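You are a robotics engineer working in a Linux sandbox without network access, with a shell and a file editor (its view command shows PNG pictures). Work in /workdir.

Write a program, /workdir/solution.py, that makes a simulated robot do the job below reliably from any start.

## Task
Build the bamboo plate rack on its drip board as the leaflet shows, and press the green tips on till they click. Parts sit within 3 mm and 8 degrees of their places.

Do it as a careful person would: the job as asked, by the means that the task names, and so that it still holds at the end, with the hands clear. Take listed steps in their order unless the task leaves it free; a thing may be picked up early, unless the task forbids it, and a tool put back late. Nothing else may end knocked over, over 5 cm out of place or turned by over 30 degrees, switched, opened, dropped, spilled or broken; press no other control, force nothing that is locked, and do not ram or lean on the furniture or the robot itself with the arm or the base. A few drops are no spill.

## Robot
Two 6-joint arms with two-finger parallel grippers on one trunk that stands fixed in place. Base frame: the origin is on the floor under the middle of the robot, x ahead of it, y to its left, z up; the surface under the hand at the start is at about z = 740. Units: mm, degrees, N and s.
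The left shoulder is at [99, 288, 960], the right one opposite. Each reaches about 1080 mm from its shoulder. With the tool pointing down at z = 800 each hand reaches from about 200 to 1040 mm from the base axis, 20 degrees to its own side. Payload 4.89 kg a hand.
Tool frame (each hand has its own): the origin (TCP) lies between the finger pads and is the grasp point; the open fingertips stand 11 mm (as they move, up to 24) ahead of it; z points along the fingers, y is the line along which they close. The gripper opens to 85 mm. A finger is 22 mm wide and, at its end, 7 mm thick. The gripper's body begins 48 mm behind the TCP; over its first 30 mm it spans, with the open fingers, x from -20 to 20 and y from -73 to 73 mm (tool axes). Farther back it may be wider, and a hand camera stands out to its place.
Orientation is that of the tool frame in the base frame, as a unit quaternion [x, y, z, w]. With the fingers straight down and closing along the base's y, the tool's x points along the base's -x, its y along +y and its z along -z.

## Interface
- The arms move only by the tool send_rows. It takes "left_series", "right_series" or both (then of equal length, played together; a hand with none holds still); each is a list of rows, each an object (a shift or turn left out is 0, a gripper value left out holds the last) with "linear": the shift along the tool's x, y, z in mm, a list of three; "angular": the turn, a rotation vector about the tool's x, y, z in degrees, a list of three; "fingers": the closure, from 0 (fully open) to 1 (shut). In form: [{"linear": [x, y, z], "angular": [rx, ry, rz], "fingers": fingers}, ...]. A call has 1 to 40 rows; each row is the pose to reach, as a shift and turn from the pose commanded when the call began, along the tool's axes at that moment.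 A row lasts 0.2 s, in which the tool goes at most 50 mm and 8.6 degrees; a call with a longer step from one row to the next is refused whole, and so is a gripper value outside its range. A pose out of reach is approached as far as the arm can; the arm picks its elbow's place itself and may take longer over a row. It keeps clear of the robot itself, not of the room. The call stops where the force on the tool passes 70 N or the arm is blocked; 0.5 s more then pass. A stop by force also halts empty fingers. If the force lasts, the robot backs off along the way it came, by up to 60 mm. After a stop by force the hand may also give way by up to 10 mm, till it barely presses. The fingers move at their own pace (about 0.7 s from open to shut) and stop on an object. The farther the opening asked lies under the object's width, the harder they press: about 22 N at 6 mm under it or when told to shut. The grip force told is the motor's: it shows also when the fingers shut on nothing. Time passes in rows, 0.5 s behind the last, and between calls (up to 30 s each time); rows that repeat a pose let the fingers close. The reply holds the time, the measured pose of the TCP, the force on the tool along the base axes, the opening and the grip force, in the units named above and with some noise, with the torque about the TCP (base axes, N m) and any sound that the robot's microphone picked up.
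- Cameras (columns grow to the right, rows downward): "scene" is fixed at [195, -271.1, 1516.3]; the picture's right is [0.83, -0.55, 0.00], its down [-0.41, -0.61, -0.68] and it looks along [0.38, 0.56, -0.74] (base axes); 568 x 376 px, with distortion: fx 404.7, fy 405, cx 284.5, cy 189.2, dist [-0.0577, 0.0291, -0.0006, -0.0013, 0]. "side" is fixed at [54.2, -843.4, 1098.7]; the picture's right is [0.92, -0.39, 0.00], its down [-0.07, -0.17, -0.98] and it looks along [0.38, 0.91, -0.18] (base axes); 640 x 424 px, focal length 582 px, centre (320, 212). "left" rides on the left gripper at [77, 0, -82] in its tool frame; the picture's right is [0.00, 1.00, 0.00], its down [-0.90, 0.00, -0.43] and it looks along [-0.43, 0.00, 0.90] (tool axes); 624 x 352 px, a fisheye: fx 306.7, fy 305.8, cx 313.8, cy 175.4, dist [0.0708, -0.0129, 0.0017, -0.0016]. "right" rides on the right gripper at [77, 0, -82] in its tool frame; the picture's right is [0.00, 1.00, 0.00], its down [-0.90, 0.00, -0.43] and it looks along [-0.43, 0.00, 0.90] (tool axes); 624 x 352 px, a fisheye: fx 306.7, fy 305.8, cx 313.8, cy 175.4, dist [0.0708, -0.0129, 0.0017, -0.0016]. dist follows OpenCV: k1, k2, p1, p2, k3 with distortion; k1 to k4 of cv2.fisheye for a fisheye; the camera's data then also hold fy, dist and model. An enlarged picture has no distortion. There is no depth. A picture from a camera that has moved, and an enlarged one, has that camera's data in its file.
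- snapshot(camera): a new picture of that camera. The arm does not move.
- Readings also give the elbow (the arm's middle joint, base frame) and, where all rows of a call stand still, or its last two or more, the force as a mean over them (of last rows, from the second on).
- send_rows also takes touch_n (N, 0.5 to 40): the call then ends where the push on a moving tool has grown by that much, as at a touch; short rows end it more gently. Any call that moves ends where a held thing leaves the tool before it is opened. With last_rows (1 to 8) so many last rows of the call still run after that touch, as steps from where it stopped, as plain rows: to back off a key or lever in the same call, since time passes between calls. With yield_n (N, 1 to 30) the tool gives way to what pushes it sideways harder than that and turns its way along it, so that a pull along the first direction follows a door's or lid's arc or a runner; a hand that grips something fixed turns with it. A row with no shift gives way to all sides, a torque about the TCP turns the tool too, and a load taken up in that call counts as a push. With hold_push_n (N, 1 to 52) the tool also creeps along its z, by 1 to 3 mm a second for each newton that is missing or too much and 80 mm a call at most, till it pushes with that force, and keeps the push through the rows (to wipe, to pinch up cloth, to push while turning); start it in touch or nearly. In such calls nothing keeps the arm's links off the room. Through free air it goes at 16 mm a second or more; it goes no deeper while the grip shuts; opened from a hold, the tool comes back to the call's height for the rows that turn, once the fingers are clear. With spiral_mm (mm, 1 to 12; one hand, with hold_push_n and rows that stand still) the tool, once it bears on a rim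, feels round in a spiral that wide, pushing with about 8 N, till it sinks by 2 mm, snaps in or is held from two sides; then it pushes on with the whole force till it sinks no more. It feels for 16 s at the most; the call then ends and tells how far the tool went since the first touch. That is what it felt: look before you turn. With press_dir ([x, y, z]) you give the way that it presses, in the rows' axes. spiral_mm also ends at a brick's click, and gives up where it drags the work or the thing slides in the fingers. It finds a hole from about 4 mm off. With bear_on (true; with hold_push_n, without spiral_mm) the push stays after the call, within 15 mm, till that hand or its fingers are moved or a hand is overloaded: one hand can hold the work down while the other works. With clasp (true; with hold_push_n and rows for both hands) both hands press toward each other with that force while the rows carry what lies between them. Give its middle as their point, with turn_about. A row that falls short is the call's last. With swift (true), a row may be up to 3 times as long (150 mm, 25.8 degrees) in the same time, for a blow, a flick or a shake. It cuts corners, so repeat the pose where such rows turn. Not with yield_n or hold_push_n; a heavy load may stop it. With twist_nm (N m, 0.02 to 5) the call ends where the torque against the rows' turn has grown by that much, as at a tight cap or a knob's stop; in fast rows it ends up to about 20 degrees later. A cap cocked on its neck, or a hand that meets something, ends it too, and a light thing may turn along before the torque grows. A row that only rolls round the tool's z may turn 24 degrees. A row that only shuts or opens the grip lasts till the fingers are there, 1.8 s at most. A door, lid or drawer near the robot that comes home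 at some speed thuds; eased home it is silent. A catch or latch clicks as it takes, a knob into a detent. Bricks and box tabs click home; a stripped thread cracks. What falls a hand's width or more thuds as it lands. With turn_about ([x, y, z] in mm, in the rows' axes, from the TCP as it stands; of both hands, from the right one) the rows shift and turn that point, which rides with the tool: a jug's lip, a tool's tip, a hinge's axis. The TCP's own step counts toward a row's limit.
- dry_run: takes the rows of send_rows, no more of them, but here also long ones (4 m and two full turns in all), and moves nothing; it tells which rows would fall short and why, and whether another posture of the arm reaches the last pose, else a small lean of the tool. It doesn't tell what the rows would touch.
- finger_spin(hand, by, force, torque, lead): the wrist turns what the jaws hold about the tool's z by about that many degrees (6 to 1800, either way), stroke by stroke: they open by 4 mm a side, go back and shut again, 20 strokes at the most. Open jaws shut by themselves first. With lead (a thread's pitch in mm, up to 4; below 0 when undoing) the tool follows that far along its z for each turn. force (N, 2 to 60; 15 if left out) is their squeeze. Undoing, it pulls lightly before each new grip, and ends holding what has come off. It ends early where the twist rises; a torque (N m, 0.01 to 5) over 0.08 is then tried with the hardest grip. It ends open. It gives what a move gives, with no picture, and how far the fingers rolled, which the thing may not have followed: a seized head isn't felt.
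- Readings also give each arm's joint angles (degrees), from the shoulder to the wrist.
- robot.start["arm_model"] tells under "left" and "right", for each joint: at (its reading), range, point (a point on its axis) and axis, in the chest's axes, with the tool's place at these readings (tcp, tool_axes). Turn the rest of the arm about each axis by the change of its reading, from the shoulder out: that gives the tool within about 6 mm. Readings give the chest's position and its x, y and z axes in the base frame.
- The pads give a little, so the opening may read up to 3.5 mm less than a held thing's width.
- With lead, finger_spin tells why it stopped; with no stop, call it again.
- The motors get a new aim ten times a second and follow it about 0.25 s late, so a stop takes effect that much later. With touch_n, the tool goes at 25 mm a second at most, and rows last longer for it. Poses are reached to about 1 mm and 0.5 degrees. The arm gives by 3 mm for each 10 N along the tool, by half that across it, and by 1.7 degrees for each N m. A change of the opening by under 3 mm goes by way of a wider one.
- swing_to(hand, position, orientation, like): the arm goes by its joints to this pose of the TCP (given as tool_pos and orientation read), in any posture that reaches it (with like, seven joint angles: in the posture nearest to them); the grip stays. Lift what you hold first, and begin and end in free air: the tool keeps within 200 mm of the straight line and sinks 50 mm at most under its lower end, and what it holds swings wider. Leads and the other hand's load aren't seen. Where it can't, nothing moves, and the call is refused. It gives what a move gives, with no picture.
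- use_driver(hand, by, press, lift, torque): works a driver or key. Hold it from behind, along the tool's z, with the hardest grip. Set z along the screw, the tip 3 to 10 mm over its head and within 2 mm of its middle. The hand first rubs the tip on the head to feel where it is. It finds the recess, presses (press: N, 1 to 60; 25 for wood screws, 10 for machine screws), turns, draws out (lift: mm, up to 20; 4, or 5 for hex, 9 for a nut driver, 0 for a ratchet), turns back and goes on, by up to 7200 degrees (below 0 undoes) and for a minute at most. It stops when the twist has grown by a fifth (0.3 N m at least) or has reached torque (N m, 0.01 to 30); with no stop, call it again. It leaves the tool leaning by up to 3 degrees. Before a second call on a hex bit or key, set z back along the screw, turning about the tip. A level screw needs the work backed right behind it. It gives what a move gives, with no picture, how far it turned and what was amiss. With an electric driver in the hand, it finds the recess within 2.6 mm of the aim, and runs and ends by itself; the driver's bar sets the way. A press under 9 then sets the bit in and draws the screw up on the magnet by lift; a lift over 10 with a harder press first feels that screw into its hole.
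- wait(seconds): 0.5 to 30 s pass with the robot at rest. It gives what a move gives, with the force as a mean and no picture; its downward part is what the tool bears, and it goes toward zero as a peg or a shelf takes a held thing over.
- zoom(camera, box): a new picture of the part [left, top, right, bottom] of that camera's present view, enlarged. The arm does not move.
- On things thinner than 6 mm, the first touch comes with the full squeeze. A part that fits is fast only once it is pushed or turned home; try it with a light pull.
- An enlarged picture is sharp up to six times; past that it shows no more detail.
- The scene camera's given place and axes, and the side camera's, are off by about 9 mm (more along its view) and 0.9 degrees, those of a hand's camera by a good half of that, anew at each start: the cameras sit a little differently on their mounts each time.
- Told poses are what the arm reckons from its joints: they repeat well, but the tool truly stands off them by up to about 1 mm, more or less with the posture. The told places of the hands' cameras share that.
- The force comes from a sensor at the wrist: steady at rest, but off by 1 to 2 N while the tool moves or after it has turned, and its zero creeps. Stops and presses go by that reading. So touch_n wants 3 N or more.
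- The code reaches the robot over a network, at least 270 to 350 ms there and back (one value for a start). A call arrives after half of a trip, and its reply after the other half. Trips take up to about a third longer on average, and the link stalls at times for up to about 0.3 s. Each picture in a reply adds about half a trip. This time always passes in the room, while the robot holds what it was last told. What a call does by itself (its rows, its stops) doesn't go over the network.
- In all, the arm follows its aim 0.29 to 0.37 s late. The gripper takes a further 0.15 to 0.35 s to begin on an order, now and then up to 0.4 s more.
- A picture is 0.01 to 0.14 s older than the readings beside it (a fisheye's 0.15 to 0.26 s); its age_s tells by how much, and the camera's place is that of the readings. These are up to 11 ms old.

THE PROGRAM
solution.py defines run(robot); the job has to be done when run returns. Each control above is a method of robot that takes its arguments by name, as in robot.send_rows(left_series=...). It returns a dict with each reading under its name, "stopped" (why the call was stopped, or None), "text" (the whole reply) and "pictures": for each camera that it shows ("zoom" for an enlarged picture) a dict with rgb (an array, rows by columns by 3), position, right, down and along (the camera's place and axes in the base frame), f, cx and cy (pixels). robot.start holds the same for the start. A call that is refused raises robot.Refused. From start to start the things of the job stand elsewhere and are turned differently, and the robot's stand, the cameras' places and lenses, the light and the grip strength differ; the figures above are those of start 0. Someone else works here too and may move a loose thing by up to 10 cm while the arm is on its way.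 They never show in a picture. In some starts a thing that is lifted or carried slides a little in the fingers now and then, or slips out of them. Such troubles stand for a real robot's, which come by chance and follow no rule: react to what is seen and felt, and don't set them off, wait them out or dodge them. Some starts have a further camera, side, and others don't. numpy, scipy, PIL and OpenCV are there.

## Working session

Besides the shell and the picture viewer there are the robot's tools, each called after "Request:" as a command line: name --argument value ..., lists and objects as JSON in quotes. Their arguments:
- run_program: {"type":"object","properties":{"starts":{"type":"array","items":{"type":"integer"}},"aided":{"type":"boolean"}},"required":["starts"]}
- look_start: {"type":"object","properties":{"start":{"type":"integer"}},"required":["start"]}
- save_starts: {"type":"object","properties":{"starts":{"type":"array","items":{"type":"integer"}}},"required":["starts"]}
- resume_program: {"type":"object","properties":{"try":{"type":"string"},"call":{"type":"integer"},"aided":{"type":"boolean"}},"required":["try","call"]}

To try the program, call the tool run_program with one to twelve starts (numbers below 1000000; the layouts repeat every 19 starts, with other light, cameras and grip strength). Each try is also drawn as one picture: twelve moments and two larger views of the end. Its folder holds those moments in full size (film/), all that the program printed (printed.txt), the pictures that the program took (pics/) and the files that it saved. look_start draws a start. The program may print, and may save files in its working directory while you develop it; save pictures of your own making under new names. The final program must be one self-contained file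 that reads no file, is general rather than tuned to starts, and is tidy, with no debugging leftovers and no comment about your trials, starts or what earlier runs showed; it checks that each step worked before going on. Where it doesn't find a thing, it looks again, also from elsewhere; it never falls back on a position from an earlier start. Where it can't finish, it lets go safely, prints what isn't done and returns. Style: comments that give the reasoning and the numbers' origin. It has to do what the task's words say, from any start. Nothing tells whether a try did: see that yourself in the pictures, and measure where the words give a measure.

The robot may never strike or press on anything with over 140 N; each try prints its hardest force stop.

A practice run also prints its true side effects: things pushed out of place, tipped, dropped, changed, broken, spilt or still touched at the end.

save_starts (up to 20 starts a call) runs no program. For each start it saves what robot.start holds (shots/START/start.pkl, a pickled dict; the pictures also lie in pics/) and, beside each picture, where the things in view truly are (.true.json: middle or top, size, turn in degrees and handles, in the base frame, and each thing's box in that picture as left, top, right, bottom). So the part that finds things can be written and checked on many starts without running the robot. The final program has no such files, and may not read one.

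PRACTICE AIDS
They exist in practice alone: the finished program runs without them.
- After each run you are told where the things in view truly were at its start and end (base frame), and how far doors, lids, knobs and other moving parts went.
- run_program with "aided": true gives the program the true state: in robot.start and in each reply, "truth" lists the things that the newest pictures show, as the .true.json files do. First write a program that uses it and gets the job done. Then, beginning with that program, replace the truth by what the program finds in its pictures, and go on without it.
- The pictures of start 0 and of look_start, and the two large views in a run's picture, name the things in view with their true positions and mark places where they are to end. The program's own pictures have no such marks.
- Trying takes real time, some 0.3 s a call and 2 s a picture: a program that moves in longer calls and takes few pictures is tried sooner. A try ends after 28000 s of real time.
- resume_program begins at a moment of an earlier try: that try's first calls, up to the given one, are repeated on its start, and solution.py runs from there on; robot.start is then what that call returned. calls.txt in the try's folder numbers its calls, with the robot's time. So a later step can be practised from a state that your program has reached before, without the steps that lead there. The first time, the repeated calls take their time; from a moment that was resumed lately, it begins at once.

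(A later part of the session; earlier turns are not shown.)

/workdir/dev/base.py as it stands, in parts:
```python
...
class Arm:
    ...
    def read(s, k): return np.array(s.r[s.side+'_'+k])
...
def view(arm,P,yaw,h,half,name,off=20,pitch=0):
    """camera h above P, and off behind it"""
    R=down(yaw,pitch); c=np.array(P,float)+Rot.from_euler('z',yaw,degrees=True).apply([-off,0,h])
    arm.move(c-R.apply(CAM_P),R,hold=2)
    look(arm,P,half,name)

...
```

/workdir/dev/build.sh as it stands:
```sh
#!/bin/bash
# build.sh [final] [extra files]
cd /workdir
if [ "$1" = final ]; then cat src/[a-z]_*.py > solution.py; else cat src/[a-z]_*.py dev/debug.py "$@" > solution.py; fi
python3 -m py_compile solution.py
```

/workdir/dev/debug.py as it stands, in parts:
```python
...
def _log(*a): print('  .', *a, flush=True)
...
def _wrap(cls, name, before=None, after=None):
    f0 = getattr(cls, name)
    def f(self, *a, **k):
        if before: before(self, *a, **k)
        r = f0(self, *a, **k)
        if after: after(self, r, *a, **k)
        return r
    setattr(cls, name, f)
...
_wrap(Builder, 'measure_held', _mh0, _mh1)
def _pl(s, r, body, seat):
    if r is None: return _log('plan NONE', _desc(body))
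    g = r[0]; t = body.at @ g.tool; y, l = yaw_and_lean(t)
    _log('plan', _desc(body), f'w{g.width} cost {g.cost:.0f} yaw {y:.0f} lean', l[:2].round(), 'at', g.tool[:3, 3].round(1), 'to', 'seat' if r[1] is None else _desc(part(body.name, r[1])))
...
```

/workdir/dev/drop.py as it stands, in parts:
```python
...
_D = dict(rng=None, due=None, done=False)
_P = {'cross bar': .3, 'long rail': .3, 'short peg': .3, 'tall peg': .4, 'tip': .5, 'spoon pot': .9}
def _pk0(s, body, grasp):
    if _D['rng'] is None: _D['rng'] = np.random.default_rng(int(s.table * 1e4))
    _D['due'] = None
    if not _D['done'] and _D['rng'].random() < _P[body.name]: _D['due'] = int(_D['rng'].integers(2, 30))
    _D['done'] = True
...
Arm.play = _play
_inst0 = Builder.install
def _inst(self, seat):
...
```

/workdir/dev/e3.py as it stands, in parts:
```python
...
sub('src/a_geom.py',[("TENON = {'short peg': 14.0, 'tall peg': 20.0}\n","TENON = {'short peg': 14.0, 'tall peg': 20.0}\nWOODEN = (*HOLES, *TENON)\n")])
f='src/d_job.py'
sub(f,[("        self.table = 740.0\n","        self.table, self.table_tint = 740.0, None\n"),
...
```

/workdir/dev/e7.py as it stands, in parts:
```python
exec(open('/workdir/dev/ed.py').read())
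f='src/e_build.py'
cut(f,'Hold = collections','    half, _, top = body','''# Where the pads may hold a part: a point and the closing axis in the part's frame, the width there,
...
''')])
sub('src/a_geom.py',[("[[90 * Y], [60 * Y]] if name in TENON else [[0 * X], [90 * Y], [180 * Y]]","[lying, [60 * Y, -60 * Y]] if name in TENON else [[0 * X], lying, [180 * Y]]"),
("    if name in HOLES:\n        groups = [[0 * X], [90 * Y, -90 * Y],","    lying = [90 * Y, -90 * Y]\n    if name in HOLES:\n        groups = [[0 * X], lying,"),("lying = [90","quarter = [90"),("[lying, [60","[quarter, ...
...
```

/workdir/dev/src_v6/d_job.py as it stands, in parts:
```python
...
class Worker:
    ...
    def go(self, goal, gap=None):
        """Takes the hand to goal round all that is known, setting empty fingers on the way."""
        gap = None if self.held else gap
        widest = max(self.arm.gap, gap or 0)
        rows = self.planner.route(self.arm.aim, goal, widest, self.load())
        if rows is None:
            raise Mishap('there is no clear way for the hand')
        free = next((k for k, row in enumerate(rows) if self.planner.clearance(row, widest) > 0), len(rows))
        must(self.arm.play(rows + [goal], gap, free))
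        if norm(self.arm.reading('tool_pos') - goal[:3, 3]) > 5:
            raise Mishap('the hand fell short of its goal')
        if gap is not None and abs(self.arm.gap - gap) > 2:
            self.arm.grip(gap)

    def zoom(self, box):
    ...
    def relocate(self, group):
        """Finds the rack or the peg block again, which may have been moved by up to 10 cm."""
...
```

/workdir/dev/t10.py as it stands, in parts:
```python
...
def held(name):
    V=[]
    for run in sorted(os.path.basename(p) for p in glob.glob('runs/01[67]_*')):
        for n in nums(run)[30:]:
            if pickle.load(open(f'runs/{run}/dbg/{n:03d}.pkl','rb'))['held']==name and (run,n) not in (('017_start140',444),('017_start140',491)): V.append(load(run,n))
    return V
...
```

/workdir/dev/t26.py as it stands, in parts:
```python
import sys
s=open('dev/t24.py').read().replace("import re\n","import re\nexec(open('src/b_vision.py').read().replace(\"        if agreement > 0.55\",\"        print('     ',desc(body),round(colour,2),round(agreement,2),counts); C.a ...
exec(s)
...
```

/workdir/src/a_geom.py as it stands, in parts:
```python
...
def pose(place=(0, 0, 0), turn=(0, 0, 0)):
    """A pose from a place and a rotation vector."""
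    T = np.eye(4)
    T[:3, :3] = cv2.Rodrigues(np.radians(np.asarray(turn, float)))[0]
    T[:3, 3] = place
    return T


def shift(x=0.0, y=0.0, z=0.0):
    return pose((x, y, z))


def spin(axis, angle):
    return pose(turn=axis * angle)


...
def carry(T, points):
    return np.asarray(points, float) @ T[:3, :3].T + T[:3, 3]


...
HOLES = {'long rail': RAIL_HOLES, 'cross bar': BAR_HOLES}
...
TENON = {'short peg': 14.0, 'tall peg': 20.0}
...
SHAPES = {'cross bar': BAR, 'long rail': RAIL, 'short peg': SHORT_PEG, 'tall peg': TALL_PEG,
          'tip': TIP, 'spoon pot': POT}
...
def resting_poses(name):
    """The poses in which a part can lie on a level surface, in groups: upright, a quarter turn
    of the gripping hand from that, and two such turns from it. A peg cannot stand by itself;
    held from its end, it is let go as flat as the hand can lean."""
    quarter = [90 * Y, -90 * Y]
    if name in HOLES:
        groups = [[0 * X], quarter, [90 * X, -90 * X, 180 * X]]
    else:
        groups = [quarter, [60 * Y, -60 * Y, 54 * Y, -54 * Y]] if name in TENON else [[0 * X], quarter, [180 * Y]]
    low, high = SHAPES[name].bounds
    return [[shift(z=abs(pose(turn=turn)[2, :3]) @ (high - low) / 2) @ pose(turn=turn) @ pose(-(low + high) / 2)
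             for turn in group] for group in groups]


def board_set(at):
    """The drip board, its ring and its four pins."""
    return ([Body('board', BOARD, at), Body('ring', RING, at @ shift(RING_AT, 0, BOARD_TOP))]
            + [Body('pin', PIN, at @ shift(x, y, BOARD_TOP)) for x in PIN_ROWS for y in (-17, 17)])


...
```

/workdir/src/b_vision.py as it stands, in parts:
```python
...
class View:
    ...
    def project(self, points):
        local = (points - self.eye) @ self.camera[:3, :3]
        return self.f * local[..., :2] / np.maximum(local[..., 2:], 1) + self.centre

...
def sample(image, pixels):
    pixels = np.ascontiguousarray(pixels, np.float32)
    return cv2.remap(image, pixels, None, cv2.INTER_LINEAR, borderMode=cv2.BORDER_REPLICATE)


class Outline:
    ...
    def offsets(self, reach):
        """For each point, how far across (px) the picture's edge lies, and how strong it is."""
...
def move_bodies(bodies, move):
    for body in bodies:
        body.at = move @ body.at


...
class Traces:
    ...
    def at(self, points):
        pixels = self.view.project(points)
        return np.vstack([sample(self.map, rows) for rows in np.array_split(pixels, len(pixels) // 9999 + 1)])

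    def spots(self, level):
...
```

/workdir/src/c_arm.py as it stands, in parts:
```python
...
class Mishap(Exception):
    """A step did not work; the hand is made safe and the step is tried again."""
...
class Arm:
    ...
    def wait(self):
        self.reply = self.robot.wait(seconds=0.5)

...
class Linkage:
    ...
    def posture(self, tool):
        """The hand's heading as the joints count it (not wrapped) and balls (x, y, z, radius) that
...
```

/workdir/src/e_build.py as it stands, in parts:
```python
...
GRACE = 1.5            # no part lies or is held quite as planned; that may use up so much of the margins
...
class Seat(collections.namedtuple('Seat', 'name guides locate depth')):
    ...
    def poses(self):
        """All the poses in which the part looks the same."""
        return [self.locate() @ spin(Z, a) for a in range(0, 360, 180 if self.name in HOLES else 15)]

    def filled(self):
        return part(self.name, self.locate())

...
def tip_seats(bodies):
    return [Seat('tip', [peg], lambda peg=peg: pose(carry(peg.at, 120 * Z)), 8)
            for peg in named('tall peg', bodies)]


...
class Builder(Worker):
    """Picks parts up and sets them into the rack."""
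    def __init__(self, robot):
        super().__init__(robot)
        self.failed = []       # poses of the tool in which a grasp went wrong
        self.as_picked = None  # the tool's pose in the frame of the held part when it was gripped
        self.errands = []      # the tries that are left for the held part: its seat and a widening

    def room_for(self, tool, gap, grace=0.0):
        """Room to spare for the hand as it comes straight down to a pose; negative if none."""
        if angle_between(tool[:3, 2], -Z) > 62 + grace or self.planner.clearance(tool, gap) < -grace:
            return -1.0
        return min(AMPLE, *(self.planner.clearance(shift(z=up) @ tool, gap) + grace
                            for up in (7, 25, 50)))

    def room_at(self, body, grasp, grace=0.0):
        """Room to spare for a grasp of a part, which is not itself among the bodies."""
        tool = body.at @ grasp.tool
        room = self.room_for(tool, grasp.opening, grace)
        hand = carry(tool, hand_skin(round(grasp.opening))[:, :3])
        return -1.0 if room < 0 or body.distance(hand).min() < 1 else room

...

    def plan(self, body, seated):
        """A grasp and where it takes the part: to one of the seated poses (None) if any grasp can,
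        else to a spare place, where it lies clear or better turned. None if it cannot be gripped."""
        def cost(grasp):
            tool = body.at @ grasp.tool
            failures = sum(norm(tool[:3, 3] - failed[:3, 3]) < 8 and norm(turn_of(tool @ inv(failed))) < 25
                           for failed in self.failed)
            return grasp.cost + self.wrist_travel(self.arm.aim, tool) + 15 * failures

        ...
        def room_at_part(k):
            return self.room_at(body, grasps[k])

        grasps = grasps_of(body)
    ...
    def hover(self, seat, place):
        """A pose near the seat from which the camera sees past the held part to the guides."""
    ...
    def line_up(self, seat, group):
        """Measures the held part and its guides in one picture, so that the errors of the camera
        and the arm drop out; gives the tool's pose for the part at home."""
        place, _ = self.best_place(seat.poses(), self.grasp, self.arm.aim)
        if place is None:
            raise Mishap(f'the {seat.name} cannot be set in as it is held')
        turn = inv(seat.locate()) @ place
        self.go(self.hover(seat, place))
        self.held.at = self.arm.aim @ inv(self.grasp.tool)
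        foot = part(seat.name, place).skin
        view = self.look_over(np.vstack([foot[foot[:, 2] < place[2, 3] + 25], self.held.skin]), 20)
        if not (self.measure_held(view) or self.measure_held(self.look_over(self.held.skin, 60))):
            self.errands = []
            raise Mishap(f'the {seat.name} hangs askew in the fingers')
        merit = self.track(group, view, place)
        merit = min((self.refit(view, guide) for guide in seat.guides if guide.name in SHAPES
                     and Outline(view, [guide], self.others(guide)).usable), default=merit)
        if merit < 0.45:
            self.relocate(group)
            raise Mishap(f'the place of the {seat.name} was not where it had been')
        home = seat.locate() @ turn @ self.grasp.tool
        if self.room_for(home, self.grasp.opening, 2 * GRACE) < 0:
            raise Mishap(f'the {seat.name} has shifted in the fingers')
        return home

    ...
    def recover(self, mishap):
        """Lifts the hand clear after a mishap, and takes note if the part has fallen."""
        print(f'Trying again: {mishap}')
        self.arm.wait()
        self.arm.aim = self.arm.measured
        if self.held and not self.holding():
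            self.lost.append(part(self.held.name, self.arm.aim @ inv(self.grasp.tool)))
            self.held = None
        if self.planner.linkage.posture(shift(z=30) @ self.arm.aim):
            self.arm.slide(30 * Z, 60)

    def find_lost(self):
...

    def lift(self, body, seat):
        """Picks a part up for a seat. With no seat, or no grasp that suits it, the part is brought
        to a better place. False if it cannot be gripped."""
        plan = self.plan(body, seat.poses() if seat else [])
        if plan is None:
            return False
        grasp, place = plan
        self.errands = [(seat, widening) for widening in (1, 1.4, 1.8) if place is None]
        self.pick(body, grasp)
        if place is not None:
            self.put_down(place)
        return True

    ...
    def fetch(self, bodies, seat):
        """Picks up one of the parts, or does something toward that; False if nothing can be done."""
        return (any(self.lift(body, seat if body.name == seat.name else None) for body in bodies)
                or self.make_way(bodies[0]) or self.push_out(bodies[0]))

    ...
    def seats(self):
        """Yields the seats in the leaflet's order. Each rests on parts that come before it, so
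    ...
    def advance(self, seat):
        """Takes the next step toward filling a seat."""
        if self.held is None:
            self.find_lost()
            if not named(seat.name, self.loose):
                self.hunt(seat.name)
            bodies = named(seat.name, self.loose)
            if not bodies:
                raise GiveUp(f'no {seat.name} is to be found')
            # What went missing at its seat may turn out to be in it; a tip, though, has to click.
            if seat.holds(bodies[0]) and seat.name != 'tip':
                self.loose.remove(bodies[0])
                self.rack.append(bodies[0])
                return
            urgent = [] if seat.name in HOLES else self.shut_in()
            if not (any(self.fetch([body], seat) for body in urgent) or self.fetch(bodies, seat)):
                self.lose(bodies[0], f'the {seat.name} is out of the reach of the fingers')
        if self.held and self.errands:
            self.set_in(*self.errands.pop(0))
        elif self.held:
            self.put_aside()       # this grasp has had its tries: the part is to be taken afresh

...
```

```bash
cd /workdir && export OMP_NUM_THREADS=1 && python3 - <<'E'
import sys; sys.path.insert(0,'dev'); from ed import *
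sub('src/d_job.py',[("""            raise Mishap('the hand fell short of its goal')
""","""            raise Mishap('the hand fell short of its goal')
        if self.held:
            self.held.at = goal @ inv(self.grasp.tool)
""")])
sub('src/e_build.py',[("""        self.go(self.hover(seat, place))
        self.held.at = self.arm.aim @ inv(self.grasp.tool)
""","""        self.go(self.hover(seat, place))
"""),("""            self.held.at = self.arm.aim @ inv(self.grasp.tool)
            planned""","""            planned"""),
("    def plan(self, body, seated):","    def plan(self, body, seated, grace):"),
("            return self.room_at(body, grasps[k])\n","            return self.room_at(body, grasps[k], grace)\n"),
("    def lift(self, body, seat):","    def lift(self, body, seat, grace=0.0):"),
("self.plan(body, seat.poses() if seat else [])","self.plan(body, seat.poses() if seat else [], grace)"),
("""        return (any(self.lift(body, seat if body.name == seat.name else None) for body in bodies)
""","""        return (any(self.lift(body, seat if body.name == seat.name else None, grace)
                    for grace in (0, 0.7 * GRACE) for body in bodies)
"""),
("""        self.errands = []      # the tries that are left for the held part: its seat and a widening
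""","""        self.errands = []      # the tries that are left for the held part: its seat and a widening
        self.in_doubt = []     # groups of bodies that may have been moved
"""),
("""        print(f'Trying again: {mishap}')
        self.arm.wait()
""","""        print(f'Trying again: {mishap}')
        stopped = self.arm.reply['stopped']
        self.arm.wait()
"""),
("""            self.held = None
        if self.planner.linkage.posture(shift(z=30)""","""            self.held = None
        elif stopped:          # the hand has met something where nothing should be
            self.in_doubt = [self.rack, self.stock]
        if self.planner.linkage.posture(shift(z=30)"""),
('''        """Takes the next step toward filling a seat."""
''','''        """Takes the next step toward filling a seat."""
        while self.in_doubt:
            self.relocate(self.in_doubt.pop())
''')])
sub('dev/debug.py',[("def _pl(s, r, body, seat):","def _pl(s, r, body, seat, grace):")])
E
python3 dev/lint.py | grep -v "unused local"; cat src/[a-z]_*.py | awk 'length>108' ; grep -h "not where it had been" -B3 -A6 runs/0[12]*/log.txt | cut -c1-150 | head -40
```

```text
unused globals {'run'}
unused attrs []
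undefined self attrs {'locate'}
2084 lines; >100: 60 >110: 5
        groups = [quarter, [60 * Y, -60 * Y, 54 * Y, -54 * Y]] if name in TENON else [[0 * X], quarter, [180 * Y]]
    return [[shift(z=abs(pose(turn=turn)[2, :3]) @ (high - low) / 2) @ pose(turn=turn) @ pose(-(low + high) / 2)
            rows.append(np.column_stack(np.broadcast_arrays(*outline.offsets(window), window, trust, *slopes)))
        return np.vstack([sample(self.map, rows) for rows in np.array_split(pixels, len(pixels) // 9999 + 1)])
        thin, wide = (cv2.getStructuringElement(cv2.MORPH_ELLIPSE, (int(mm * scale) | 1,) * 2) for mm in (4, 24))
            tools = [pose(target - back * Y) @ attitude(yaw) @ spin(Y, pitch) @ shift(20, aside, -height - up)
                spot = next((top for top in tops if angle_between(top - view.eye, spot - view.eye) < 3), spot)
        for cost, k in sorted((self.wrist_travel(start, at @ grasp.tool), k) for k, at in enumerate(places)):
                            and any(self.room_for(body.at @ grasp.tool, grasp.opening) >= 0 for grasp in onward)):
                if all(self.room_for(pose(k * stroke + 2 * Z) @ tool, 0) >= 0 for k in np.linspace(0, 1, 7)):
  . in hand moved [ 0.46 -0.15 -0.31] [-0.04 -0.09  0.06] foot [ 0.43 -0.15 -0.33]
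  . fit v76 board(714.3,264.5,740.3|-88.9 t0.0) x7 agree 0.45 moved [0.32 0.19 0.  ] [ 0.    0.   -0.18]
  . fit v79 board(713.7,263.6,740.3|-88.8 t0.0) x7 agree 0.84 moved [-0.12 -0.11  0.  ] [ 0.   0.  -0.1]
Trying again: the place of the cross bar was not where it had been
  . fit v84 cross bar(715.6,197.6,779.6|-178.9 t0.4) x1 agree 1.00 moved [ 0.03 -0.01 -0.  ] [-0.01 -0.07  0.01]
  . in hand moved [ 0.03 -0.01 -0.  ] [-0.01 -0.07  0.01] foot [ 0.01 -0.01 -0.02]
  . fit v84 board(713.2,263.8,740.3|-88.7 t0.0) x7 agree 0.50 moved [-0.4  -0.47  0.  ] [0.   0.   0.12]
  . home [714.36 221.46 781.77] yaw -88.62 seat cross bar(714.1,224.2,750.8|1.3 t0.0)
  . c88 t178.2 n11 {'touch_n': 7} p [714.6, 221.3, 782.7] y-88.49 F [-0.2, 0.4, 0.9] gap 65.7 stopped in row 10 (left hand): TOUCH
  . short 0.9
--
  . in hand moved [ 0.3  -0.   -0.36] [ 0.03 -0.02 -0.04] foot [ 0.3  -0.   -0.37]
  . fit v80 board(659.5,365.2,739.4|87.2 t0.0) x7 agree 0.44 moved [-0.36  0.11  0.  ] [0. 0. 0.]
  . fit v83 board(660.1,365.0,739.4|87.5 t0.0) x7 agree 0.68 moved [-0.11 -0.04  0.  ] [ 0.    0.   -0.21]
Trying again: the place of the cross bar was not where it had been
  . fit v88 cross bar(659.9,379.8,778.9|177.8 t0.3) x1 agree 0.94 moved [ 0.09 -0.   -0.04] [ 0.02 -0.01 -0.03]
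  . in hand moved [ 0.09 -0.   -0.04] [ 0.02 -0.01 -0.03] foot [ 0.09 -0.   -0.05]
  . fit v88 board(659.7,365.1,739.4|87.5 t0.0) x7 agree 0.45 moved [-0.47  0.09  0.  ] [ 0.    0.   -0.02]
  . fit v91 board(660.4,365.0,739.4|87.5 t0.0) x7 agree 0.72 moved [ 0.21 -0.02  0.  ] [ 0.  0. -0.]
Trying again: the place of the cross bar was not where it had been
  . c94 t180.7 n9  p [660.9, 376.3, 811.8] y-92.65 F [0.2, -0.5, 0.4] gap 0.0 stopped in row 9 (left hand): the held thing left the tool; the commande
Trying again: stopped in row 9 (left hand): the held thing left the tool; the commanded pose is now the measured one
  . fit v99 cross bar(659.2,385.7,778.8|177.0 t0.5) x1 agree 0.26 moved [ 0.17 -0.18 -0.  ] [-0.   -0.    0.15]
  . fit v99 cross bar(661.3,407.7,749.9|175.7 t0.0) x1 agree 0.36 moved [-0.11  0.5   0.  ] [ 0.    0.   -1.22]
  . fit v102 cross bar(661.0,369.0,760.8|177.5 t88.7) x1 agree 0.45 moved [-0.11  0.94 -0.56] [ 2.97 -0.17 -1.6 ]
  . fit v102 cross bar(662.0,392.4,766.6|177.4 t105.7) x1 agree 0.38 moved [-0.2  -1.55 -1.03] [-6.38 -0.74 -0.13]
--
  . fit v76 cross bar(695.0,374.3,751.0|-3.9 t0.0) x1 agree 0.96 moved [-0.02  0.04  0.  ] [ 0.    0.   -0.02]
  . fit v76 cross bar(684.7,222.6,751.0|-3.9 t0.0) x1 agree 0.00 moved [0. 0. 0.] [0. 0. 0.]
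  . fit v79 board(687.8,262.8,740.2|-94.0 t0.0) x8 agree 0.64 moved [-0.18  0.29  0.  ] [ 0.    0.   -0.08]
Trying again: the place of the long rail was not where it had been
  . fit v84 long rail(756.9,294.4,791.2|86.2 t0.4) x1 agree 0.84 moved [ 0.01 -0.07  0.01] [ 0.03 -0.13 -0.05]
  . fit v84 long rail(756.9,294.3,791.4|86.2 t0.5) x1 agree 0.90 moved [ 0.18 -0.08 -0.22] [ 0.03 -0.35 -0.04]
  . fit v84 long rail(756.9,294.4,791.2|86.2 t0.4) x1 agree 0.85 moved [ 1.04 -0.07 -0.99] [ 0.04 -0.9  -0.05]
  . fit v84 long rail(756.9,294.2,791.7|86.2 t0.6) x1 agree 0.90 moved [-0.66 -0.09  0.63] [ 0.02  0.98 -0.03]
  . fit v84 long rail(756.9,294.5,791.0|86.2 t0.4) x1 agree 0.83 moved [ 1.95 -0.07 -1.75] [ 0.03 -2.2  -0.05]
  . fit v84 long rail(756.9,294.3,791.5|86.2 t0.5) x1 agree 0.90 moved [ 0.22 -0.08  0.72] [ 0.02 -0.39 -0.04]
--
  . fit v84 cross bar(694.9,374.3,751.0|-4.0 t0.0) x1 agree 0.95 moved [-0.01  0.02  0.  ] [ 0.    0.   -0.01]
  . fit v84 cross bar(684.6,222.6,751.0|-3.9 t0.0) x1 agree 0.00 moved [0. 0. 0.] [0. 0. 0.]
```

```bash
cd /workdir && cat > dev/t42.py <<'E'
import re,glob,sys,collections,numpy as np
D=collections.defaultdict(list); tries=collections.defaultdict(list)
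for f in sorted(sum((glob.glob(f'/workdir/runs/{p}*/log.txt') for p in sys.argv[1:]),[])):
    L=open(f).read().split('\n== ')
    for blk in L[1:]:
        name=blk.split(' call')[0]; ph='pick'; held=[]; n=0
        if 'Trying again' in blk or 'hunt' in blk: continue
        for l in blk.splitlines():
            m=re.match(r'  \. fit v\d+ ([a-z ]+)\(.*agree ([\d.]+)',l)
            if m and ph=='held': held.append(float(m[2]))
            elif m: D[name,ph,m[1]].append(float(m[2]))
            elif "'touch_n': 5" in l: ph='held'
            elif 'in hand moved' in l: ph='guide'; D[name,'held',name].append(max(held))
            elif l.startswith('  . home'): ph='after'
            elif "'touch_n': 7" in l: n+=1
        if n: tries[name].append(n)
for k,v in D.items(): print(k,len(v),np.sort(v)[:4],np.median(v).round(2))
for k,v in tries.items(): print(k,collections.Counter(v))
E
python3 dev/t42.py 022 023
```

```text
('cross bar', 'pick', 'cross bar') 42 [0.86 0.91 0.93 0.93] 1.0
('cross bar', 'held', 'cross bar') 40 [0.9  0.92 0.93 0.93] 0.98
('cross bar', 'guide', 'board') 40 [0.57 0.62 0.64 0.65] 0.82
('cross bar', 'after', 'board') 40 [0.7  0.71 0.75 0.75] 0.92
('cross bar', 'after', 'cross bar') 40 [0.92 0.93 0.93 0.93] 1.0
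('long rail', 'pick', 'long rail') 37 [0.99 1.   1.   1.  ] 1.0
('long rail', 'held', 'long rail') 37 [0.86 0.94 0.96 0.97] 1.0
('long rail', 'guide', 'board') 37 [0.78 0.82 0.84 0.84] 0.94
('long rail', 'guide', 'cross bar') 73 [0.78 0.81 0.82 0.85] 1.0
('long rail', 'after', 'board') 37 [0.64 0.68 0.72 0.72] 0.86
('long rail', 'after', 'long rail') 37 [0.93 0.94 0.97 0.98] 1.0
('short peg', 'pick', 'short peg') 133 [0.36 0.36 0.37 0.37] 0.97
('short peg', 'held', 'short peg') 122 [0.7 0.7 0.7 0.7] 0.85
('short peg', 'guide', 'board') 122 [0.6  0.6  0.62 0.65] 0.86
('short peg', 'guide', 'long rail') 122 [0.93 0.94 0.98 1.  ] 1.0
('short peg', 'after', 'board') 122 [0.   0.   0.65 0.69] 1.0
('short peg', 'after', 'short peg') 122 [0.69 0.72 0.72 0.73] 0.93
('tall peg', 'pick', 'tall peg') 79 [0.79 0.82 0.82 0.83] 0.88
('tall peg', 'held', 'tall peg') 79 [0.74 0.74 0.76 0.76] 0.83
('tall peg', 'guide', 'board') 79 [0.62 0.69 0.7  0.7 ] 0.88
('tall peg', 'guide', 'long rail') 79 [1. 1. 1. 1.] 1.0
('tall peg', 'after', 'board') 79 [0.   0.59 0.6  0.65] 0.91
('tall peg', 'after', 'tall peg') 79 [0.67 0.76 0.76 0.76] 0.82
('tip', 'pick', 'tip') 76 [0.94 0.94 0.94 0.95] 0.97
('tip', 'held', 'tip') 76 [0.75 0.76 0.79 0.82] 0.93
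('tip', 'guide', 'board') 76 [0. 0. 0. 0.] 0.88
('tip', 'guide', 'tall peg') 76 [0.58 0.64 0.64 0.69] 0.81
('tip', 'after', 'board') 76 [0. 0. 0. 0.] 0.91
('tip', 'after', 'tip') 76 [0.9  0.9  0.91 0.91] 0.96
('spoon pot', 'pick', 'spoon pot') 19 [0.67 0.67 0.68 0.71] 0.77
('spoon pot', 'held', 'spoon pot') 19 [0.69 0.73 0.85 0.88] 0.92
('spoon pot', 'guide', 'board') 19 [0.57 0.63 0.74 0.78] 0.85
('spoon pot', 'after', 'board') 19 [0.67 0.68 0.79 0.82] 0.91
('spoon pot', 'after', 'spoon pot') 19 [0.51 0.51 0.52 0.55] 0.63
('short peg', 'pick', 'tip') 1 [0.99] 0.99
cross bar Counter({1: 40})
long rail Counter({1: 37})
short peg Counter({1: 121, 2: 1})
tall peg Counter({1: 73, 2: 5, 5: 1})
tip Counter({1: 76})
spoon pot Counter({1: 19})
```

```bash
cd /workdir && python3 - <<'E'
import re,glob
for f in sorted(glob.glob('/workdir/runs/02[23]*/log.txt')):
    for blk in open(f).read().split('\n== ')[1:]:
        if blk.count("'touch_n': 7")>1 and 'peg' in blk[:12] and 'Trying' not in blk:
            print(f[14:27],blk[:22])
            for l in blk.splitlines():
                if "'touch_n': 7" in l or 'in hand moved' in l or '. home' in l: print(re.sub(r"n\d+ \{.*?\}|stopped in.*|gap \S+|seat.*",'',l)[:110])
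E
```

```text
022_start2000 tall peg call 243 t=52
  . in hand moved [ 0.05 -0.1  -0.13] [ 0.2   0.03 -0.  ] foot [ 0.1  -0.45 -0.14]
  . home [727.39 219.54 866.67] yaw -34.12 
  . c260 t560.7  p [727.9, 219.3, 886.2] y-34.33 F [-0.4, 0.2, 0.6]  
  . c264 t569.7  p [726.8, 220.1, 867.0] y-33.94 F [0.7, 0.3, 0.6]  
022_start2000 tall peg call 268 t=57
  . in hand moved [-0.22 -0.05 -0.21] [ 0.02 -0.1   0.  ] foot [-0.4  -0.08 -0.25]
  . home [654.03 375.45 869.12] yaw -49.04 
  . c281 t610.1  p [654.5, 375.1, 888.1] y-49.37 F [-0.8, -0.3, 0.8]  
  . c287 t623.1  p [654.2, 376.0, 869.4] y-48.75 F [0.1, -0.4, 0.5]  
022_start2001 tall peg call 307 t=68
  . in hand moved [-0.18 -0.   -0.32] [-0.15 -0.48 -0.  ] foot [-1.05  0.26 -0.32]
  . home [757.57 226.58 867.58] yaw 16.21 
  . c320 t717.7  p [758.1, 226.0, 886.9] y16.10 F [-0.5, 0.7, 0.6]  
  . c323 t725.0  p [757.6, 226.9, 867.9] y16.44 F [0.5, 0.0, 0.7]  
023_start2004 short peg call 207 t=4
  . in hand moved [ 0.05 -0.3   0.3 ] [ 0.3   0.01 -0.38] foot [ 0.06 -0.76  0.29]
  . home [649.76 286.42 816.99] yaw -2.51 
  . c233 t527.6  p [649.4, 286.2, 829.6] y-2.39 F [-0.3, -0.6, 0.3]  
  . c239 t540.1  p [649.9, 286.5, 817.1] y-2.25 F [-0.1, 0.2, 0.8]  
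023_start2112 short peg call 207 t=4
  . in hand moved [ 0.06 -0.17 -0.19] [-0.1   0.11  0.  ] foot [ 0.16 -0.09 -0.19]
  . home [621.35 289.34 820.61] yaw -48.65 
  . c220 t504.2  p [621.7, 289.2, 833.8] y-48.67 F [-0.7, -0.3, 0.1]  
  . c225 t515.1  p [621.6, 289.9, 820.9] y-48.31 F [-0.7, 0.3, 1.0]  
023_start2112 tall peg call 303 t=72
  . in hand moved [-0.13 -0.21 -0.1 ] [-0.14 -0.25 -0.  ] foot [-0.53  0.02 -0.1 ]
  . home [617.2  213.37 855.9 ] yaw -18.81 
  . c316 t759.0  p [617.3, 212.9, 875.3] y-18.76 F [-0.6, 0.3, -0.2]  
  . c320 t768.6  p [617.7, 212.9, 856.4] y-18.76 F [0.1, 0.2, 1.0]  
023_start2120 tall peg call 277 t=62
  . in hand moved [0.32 0.09 0.03] [-0.08  0.1   0.  ] foot [0.48 0.22 0.02]
  . home [666.59 202.23 855.13] yaw 62.18 
  . c292 t669.1  p [666.8, 201.7, 862.2] y62.42 F [-0.5, 0.2, 1.0]  
  . c296 t677.4  p [666.5, 202.4, 861.9] y62.52 F [-0.6, 0.0, -0.4]  
  . c301 t686.2  p [667.6, 202.7, 874.2] y61.75 F [-0.4, -0.7, 0.7]  
  . c304 t691.0  p [666.3, 201.9, 873.5] y62.42 F [-0.7, 0.3, 0.1]  
  . c309 t702.0  p [666.6, 202.5, 855.3] y62.26 F [0.3, 0.2, 0.2]  
023_start2122 tall peg call 253 t=58
  . in hand moved [-0.06 -0.05 -0.08] [-0.13  0.03 -0.  ] foot [-0.02  0.15 -0.08]
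  . home [814.44 240.35 855.42] yaw 47.06 
  . c267 t620.9  p [814.1, 240.0, 862.1] y47.18 F [0.0, -0.2, -0.6]  
  . c274 t636.1  p [814.3, 240.4, 856.1] y47.29 F [0.4, -0.5, 0.0]  
```

```bash
cd /workdir && export OMP_NUM_THREADS=1 && python3 - <<'E'
import sys; sys.path.insert(0,'dev'); from ed import *
cut('dev/drop.py','_inst0 = Builder.install',None,'''def _adv(s, seat):
    if _D['rng'] is None: _D['rng'] = np.random.default_rng(int(s.table * 1e4))
    r = _D['rng']
    if 'move' not in _D: _D['move'] = int(r.integers(6, 34))
    if len(s.rack) > _D.get('n', 0):
        _D['n'], _D['done'] = len(s.rack), False
_wrap(Builder, 'advance', before=_adv)
def _mv(s, seat, group):
    r = _D['rng']
    if len(s.rack) == _D['move']:
        _D['move'] = -1; c = pose(s.rack[0].middle); d = carry(spin(Z, r.uniform(90, 270)), r.uniform(25, 70) * X); a = r.normal() * 5
        move_bodies(s.rack, pose(d) @ c @ spin(Z, a) @ inv(c)); _log('MOVED belief', d, a)
_wrap(Builder, 'line_up', before=_mv)
_build0 = Builder.build
def _build(self):
    while True:
        try: return _build0(self)
        except GiveUp as e:
            seat = next(itertools.filterfalse(self.is_filled, self.seats()))
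            if seat.name in HOLES or self.held: raise
            print('SKIPPED', e)
            for b in [b for b in self.loose if b.name == seat.name and b not in self.stock][:1]: self.loose.remove(b)
            self.bodies += self.lost; self.lost = []
            self.rack.append(seat.filled()); self.rack += [t.filled() for t in tip_seats(self.rack[-1:])]
Builder.build = _build
''')
sub('dev/drop.py',[("_P = {'cross bar': .3, 'long rail': .3, 'short peg': .3, 'tall peg': .4, 'tip': .5, 'spoon pot': .9}","_P = {'cross bar': .1, 'long rail': .1, 'short peg': .15, 'tall peg': .25, 'tip': .25, 'spoon pot': .7}"),("integers(2, 30)","integers(8, 32)")])
cut('src/a_geom.py',"    if name in HOLES:\n        groups = [[0 * X]","\n\ndef board_set",'''    if name in HOLES:
        groups = [[0 * X], quarter, [90 * X, -90 * X, 180 * X]]
    elif name in TENON:
        groups = [quarter, [60 * Y, -60 * Y, 54 * Y, -54 * Y]]
    else:
        groups = [[0 * X], quarter, [180 * Y]]
    low, high = SHAPES[name].bounds
    return [[pose(abs(pose(turn=turn)[2, :3]) @ (high - low) / 2 * Z, turn) @ pose(-(low + high) / 2)
             for turn in group] for group in groups]
''')
sub('src/b_vision.py',[("""            rows.append(np.column_stack(np.broadcast_arrays(*outline.offsets(window), window, trust, *slopes)))
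""","""            columns = np.broadcast_arrays(*outline.offsets(window), window, trust, *slopes)
            rows.append(np.column_stack(columns))
"""),("""        pixels = self.view.project(points)
        return np.vstack([sample(self.map, rows) for rows in np.array_split(pixels, len(pixels) // 9999 + 1)])
""","""        batches = np.array_split(self.view.project(points), len(points) // 9999 + 1)
        return np.vstack([sample(self.map, pixels) for pixels in batches])
"""),("""(int(mm * scale) | 1,) * 2) for mm in (4, 24))""","""(int(mm * scale) | 1,) * 2)
                      for mm in (4, 24))""")])
sub('src/e_build.py',[("""                            and any(self.room_for(body.at @ grasp.tool, grasp.opening) >= 0 for grasp in onward)):
""","""                            and any(self.room_at(body, grasp) >= 0 for grasp in onward)):
""")])
E
python3 dev/lint.py | grep -v "unused local"; (timeout 560 python3 dev/mock2.py 19 34 > /tmp/a.txt 2>&1 & timeout 560 python3 dev/mock3.py 0 14 > /tmp/b.txt 2>&1; wait; cat /tmp/a.txt /tmp/b.txt) | cut -c1-170
```

```text
unused globals {'run'}
unused attrs []
undefined self attrs {'locate'}
2088 lines; >100: 55 >110: 0
19 ok tall peg(590.9,239.2,746.0|132.6 t90.0) 12s {'put down tall peg': 1}
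20 ok tip(639.9,174.8,739.9|-110.1 t0.0) 1s 
21 ok short peg(655.5,405.6,779.0|-118.1 t90.0) 16s {'put down short peg': 1}
22 ok tip(711.0,77.1,750.3|165.4 t0.0) 1s 
23 ok short peg(651.9,378.0,745.5|78.5 t90.0) 10s {'put down short peg': 1}
24 ok short peg(602.9,227.8,745.5|-20.5 t90.0) 12s {'put down short peg': 1}
25 ok tall peg(852.2,417.5,745.5|-76.7 t90.0) 23s {'put down tall peg': 1}
26 ok tip(454.3,441.8,748.2|-103.4 t90.0) 27s {'put down spoon pot': 1}
27 ok short peg(612.1,391.4,745.5|-10.8 t90.0) 3s 
28 ok tall peg(595.1,127.6,778.4|18.1 t90.0) 12s {'put down tall peg': 1}
29 ok spoon pot(566.0,250.6,767.7|-45.6 t90.0) 3s 
30 ok short peg(788.4,449.1,746.2|117.5 t90.0) 13s {'put down short peg': 1}
31 ok tall peg(745.5,356.4,745.1|170.1 t90.0) 18s {'put down tall peg': 1}
32 ok tip(654.1,238.1,748.0|-164.7 t90.0) 25s {'put down tip': 1}
33 ok tip(593.6,259.5,756.5|-34.7 t180.0) 24s {'put down tip': 1}
0 ok long rail(421.7,183.1,749.2|-31.4 t90.0) 29s {'put down long rail': 1}
1 ok cross bar(693.4,477.4,760.2|152.4 t180.0) 11s {'put down cross bar': 1}
2 ok long rail(572.4,385.2,739.9|-97.7 t0.0) 1s 
3 ok long rail(587.0,274.9,750.8|-9.6 t0.0) 1s 
4 ok long rail(617.1,277.7,772.7|165.6 t180.0) 33s {'put down long rail': 1}
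5 ok long rail(649.8,313.6,751.0|177.5 t0.0) 1s 
6 ok cross bar(793.7,525.2,749.2|155.7 t90.0) 3s {'put down cross bar': 1}
7 ok long rail(463.9,202.3,749.2|168.5 t90.0) 24s {'put down long rail': 1}
8 ok long rail(692.0,291.7,750.3|172.4 t0.0) 2s 
9 ok cross bar(694.4,229.4,770.4|157.4 t180.0) 25s {'put down cross bar': 1}
10 ok long rail(574.8,236.5,748.9|-88.8 t90.0) 36s {'put down long rail': 1}
11 ok cross bar(799.4,531.0,759.5|-136.1 t180.0) 13s {'put down cross bar': 1}
12 ok long rail(593.4,286.2,761.9|83.0 t180.0) 35s {'put down long rail': 1}
13 ok long rail(504.7,316.7,761.6|157.8 t180.0) 29s {'put down long rail': 1}
```

```bash
cd /workdir && cp -r src dev/src_v7 && dev/build.sh dev/drop.py
```

```text
(no output)
```

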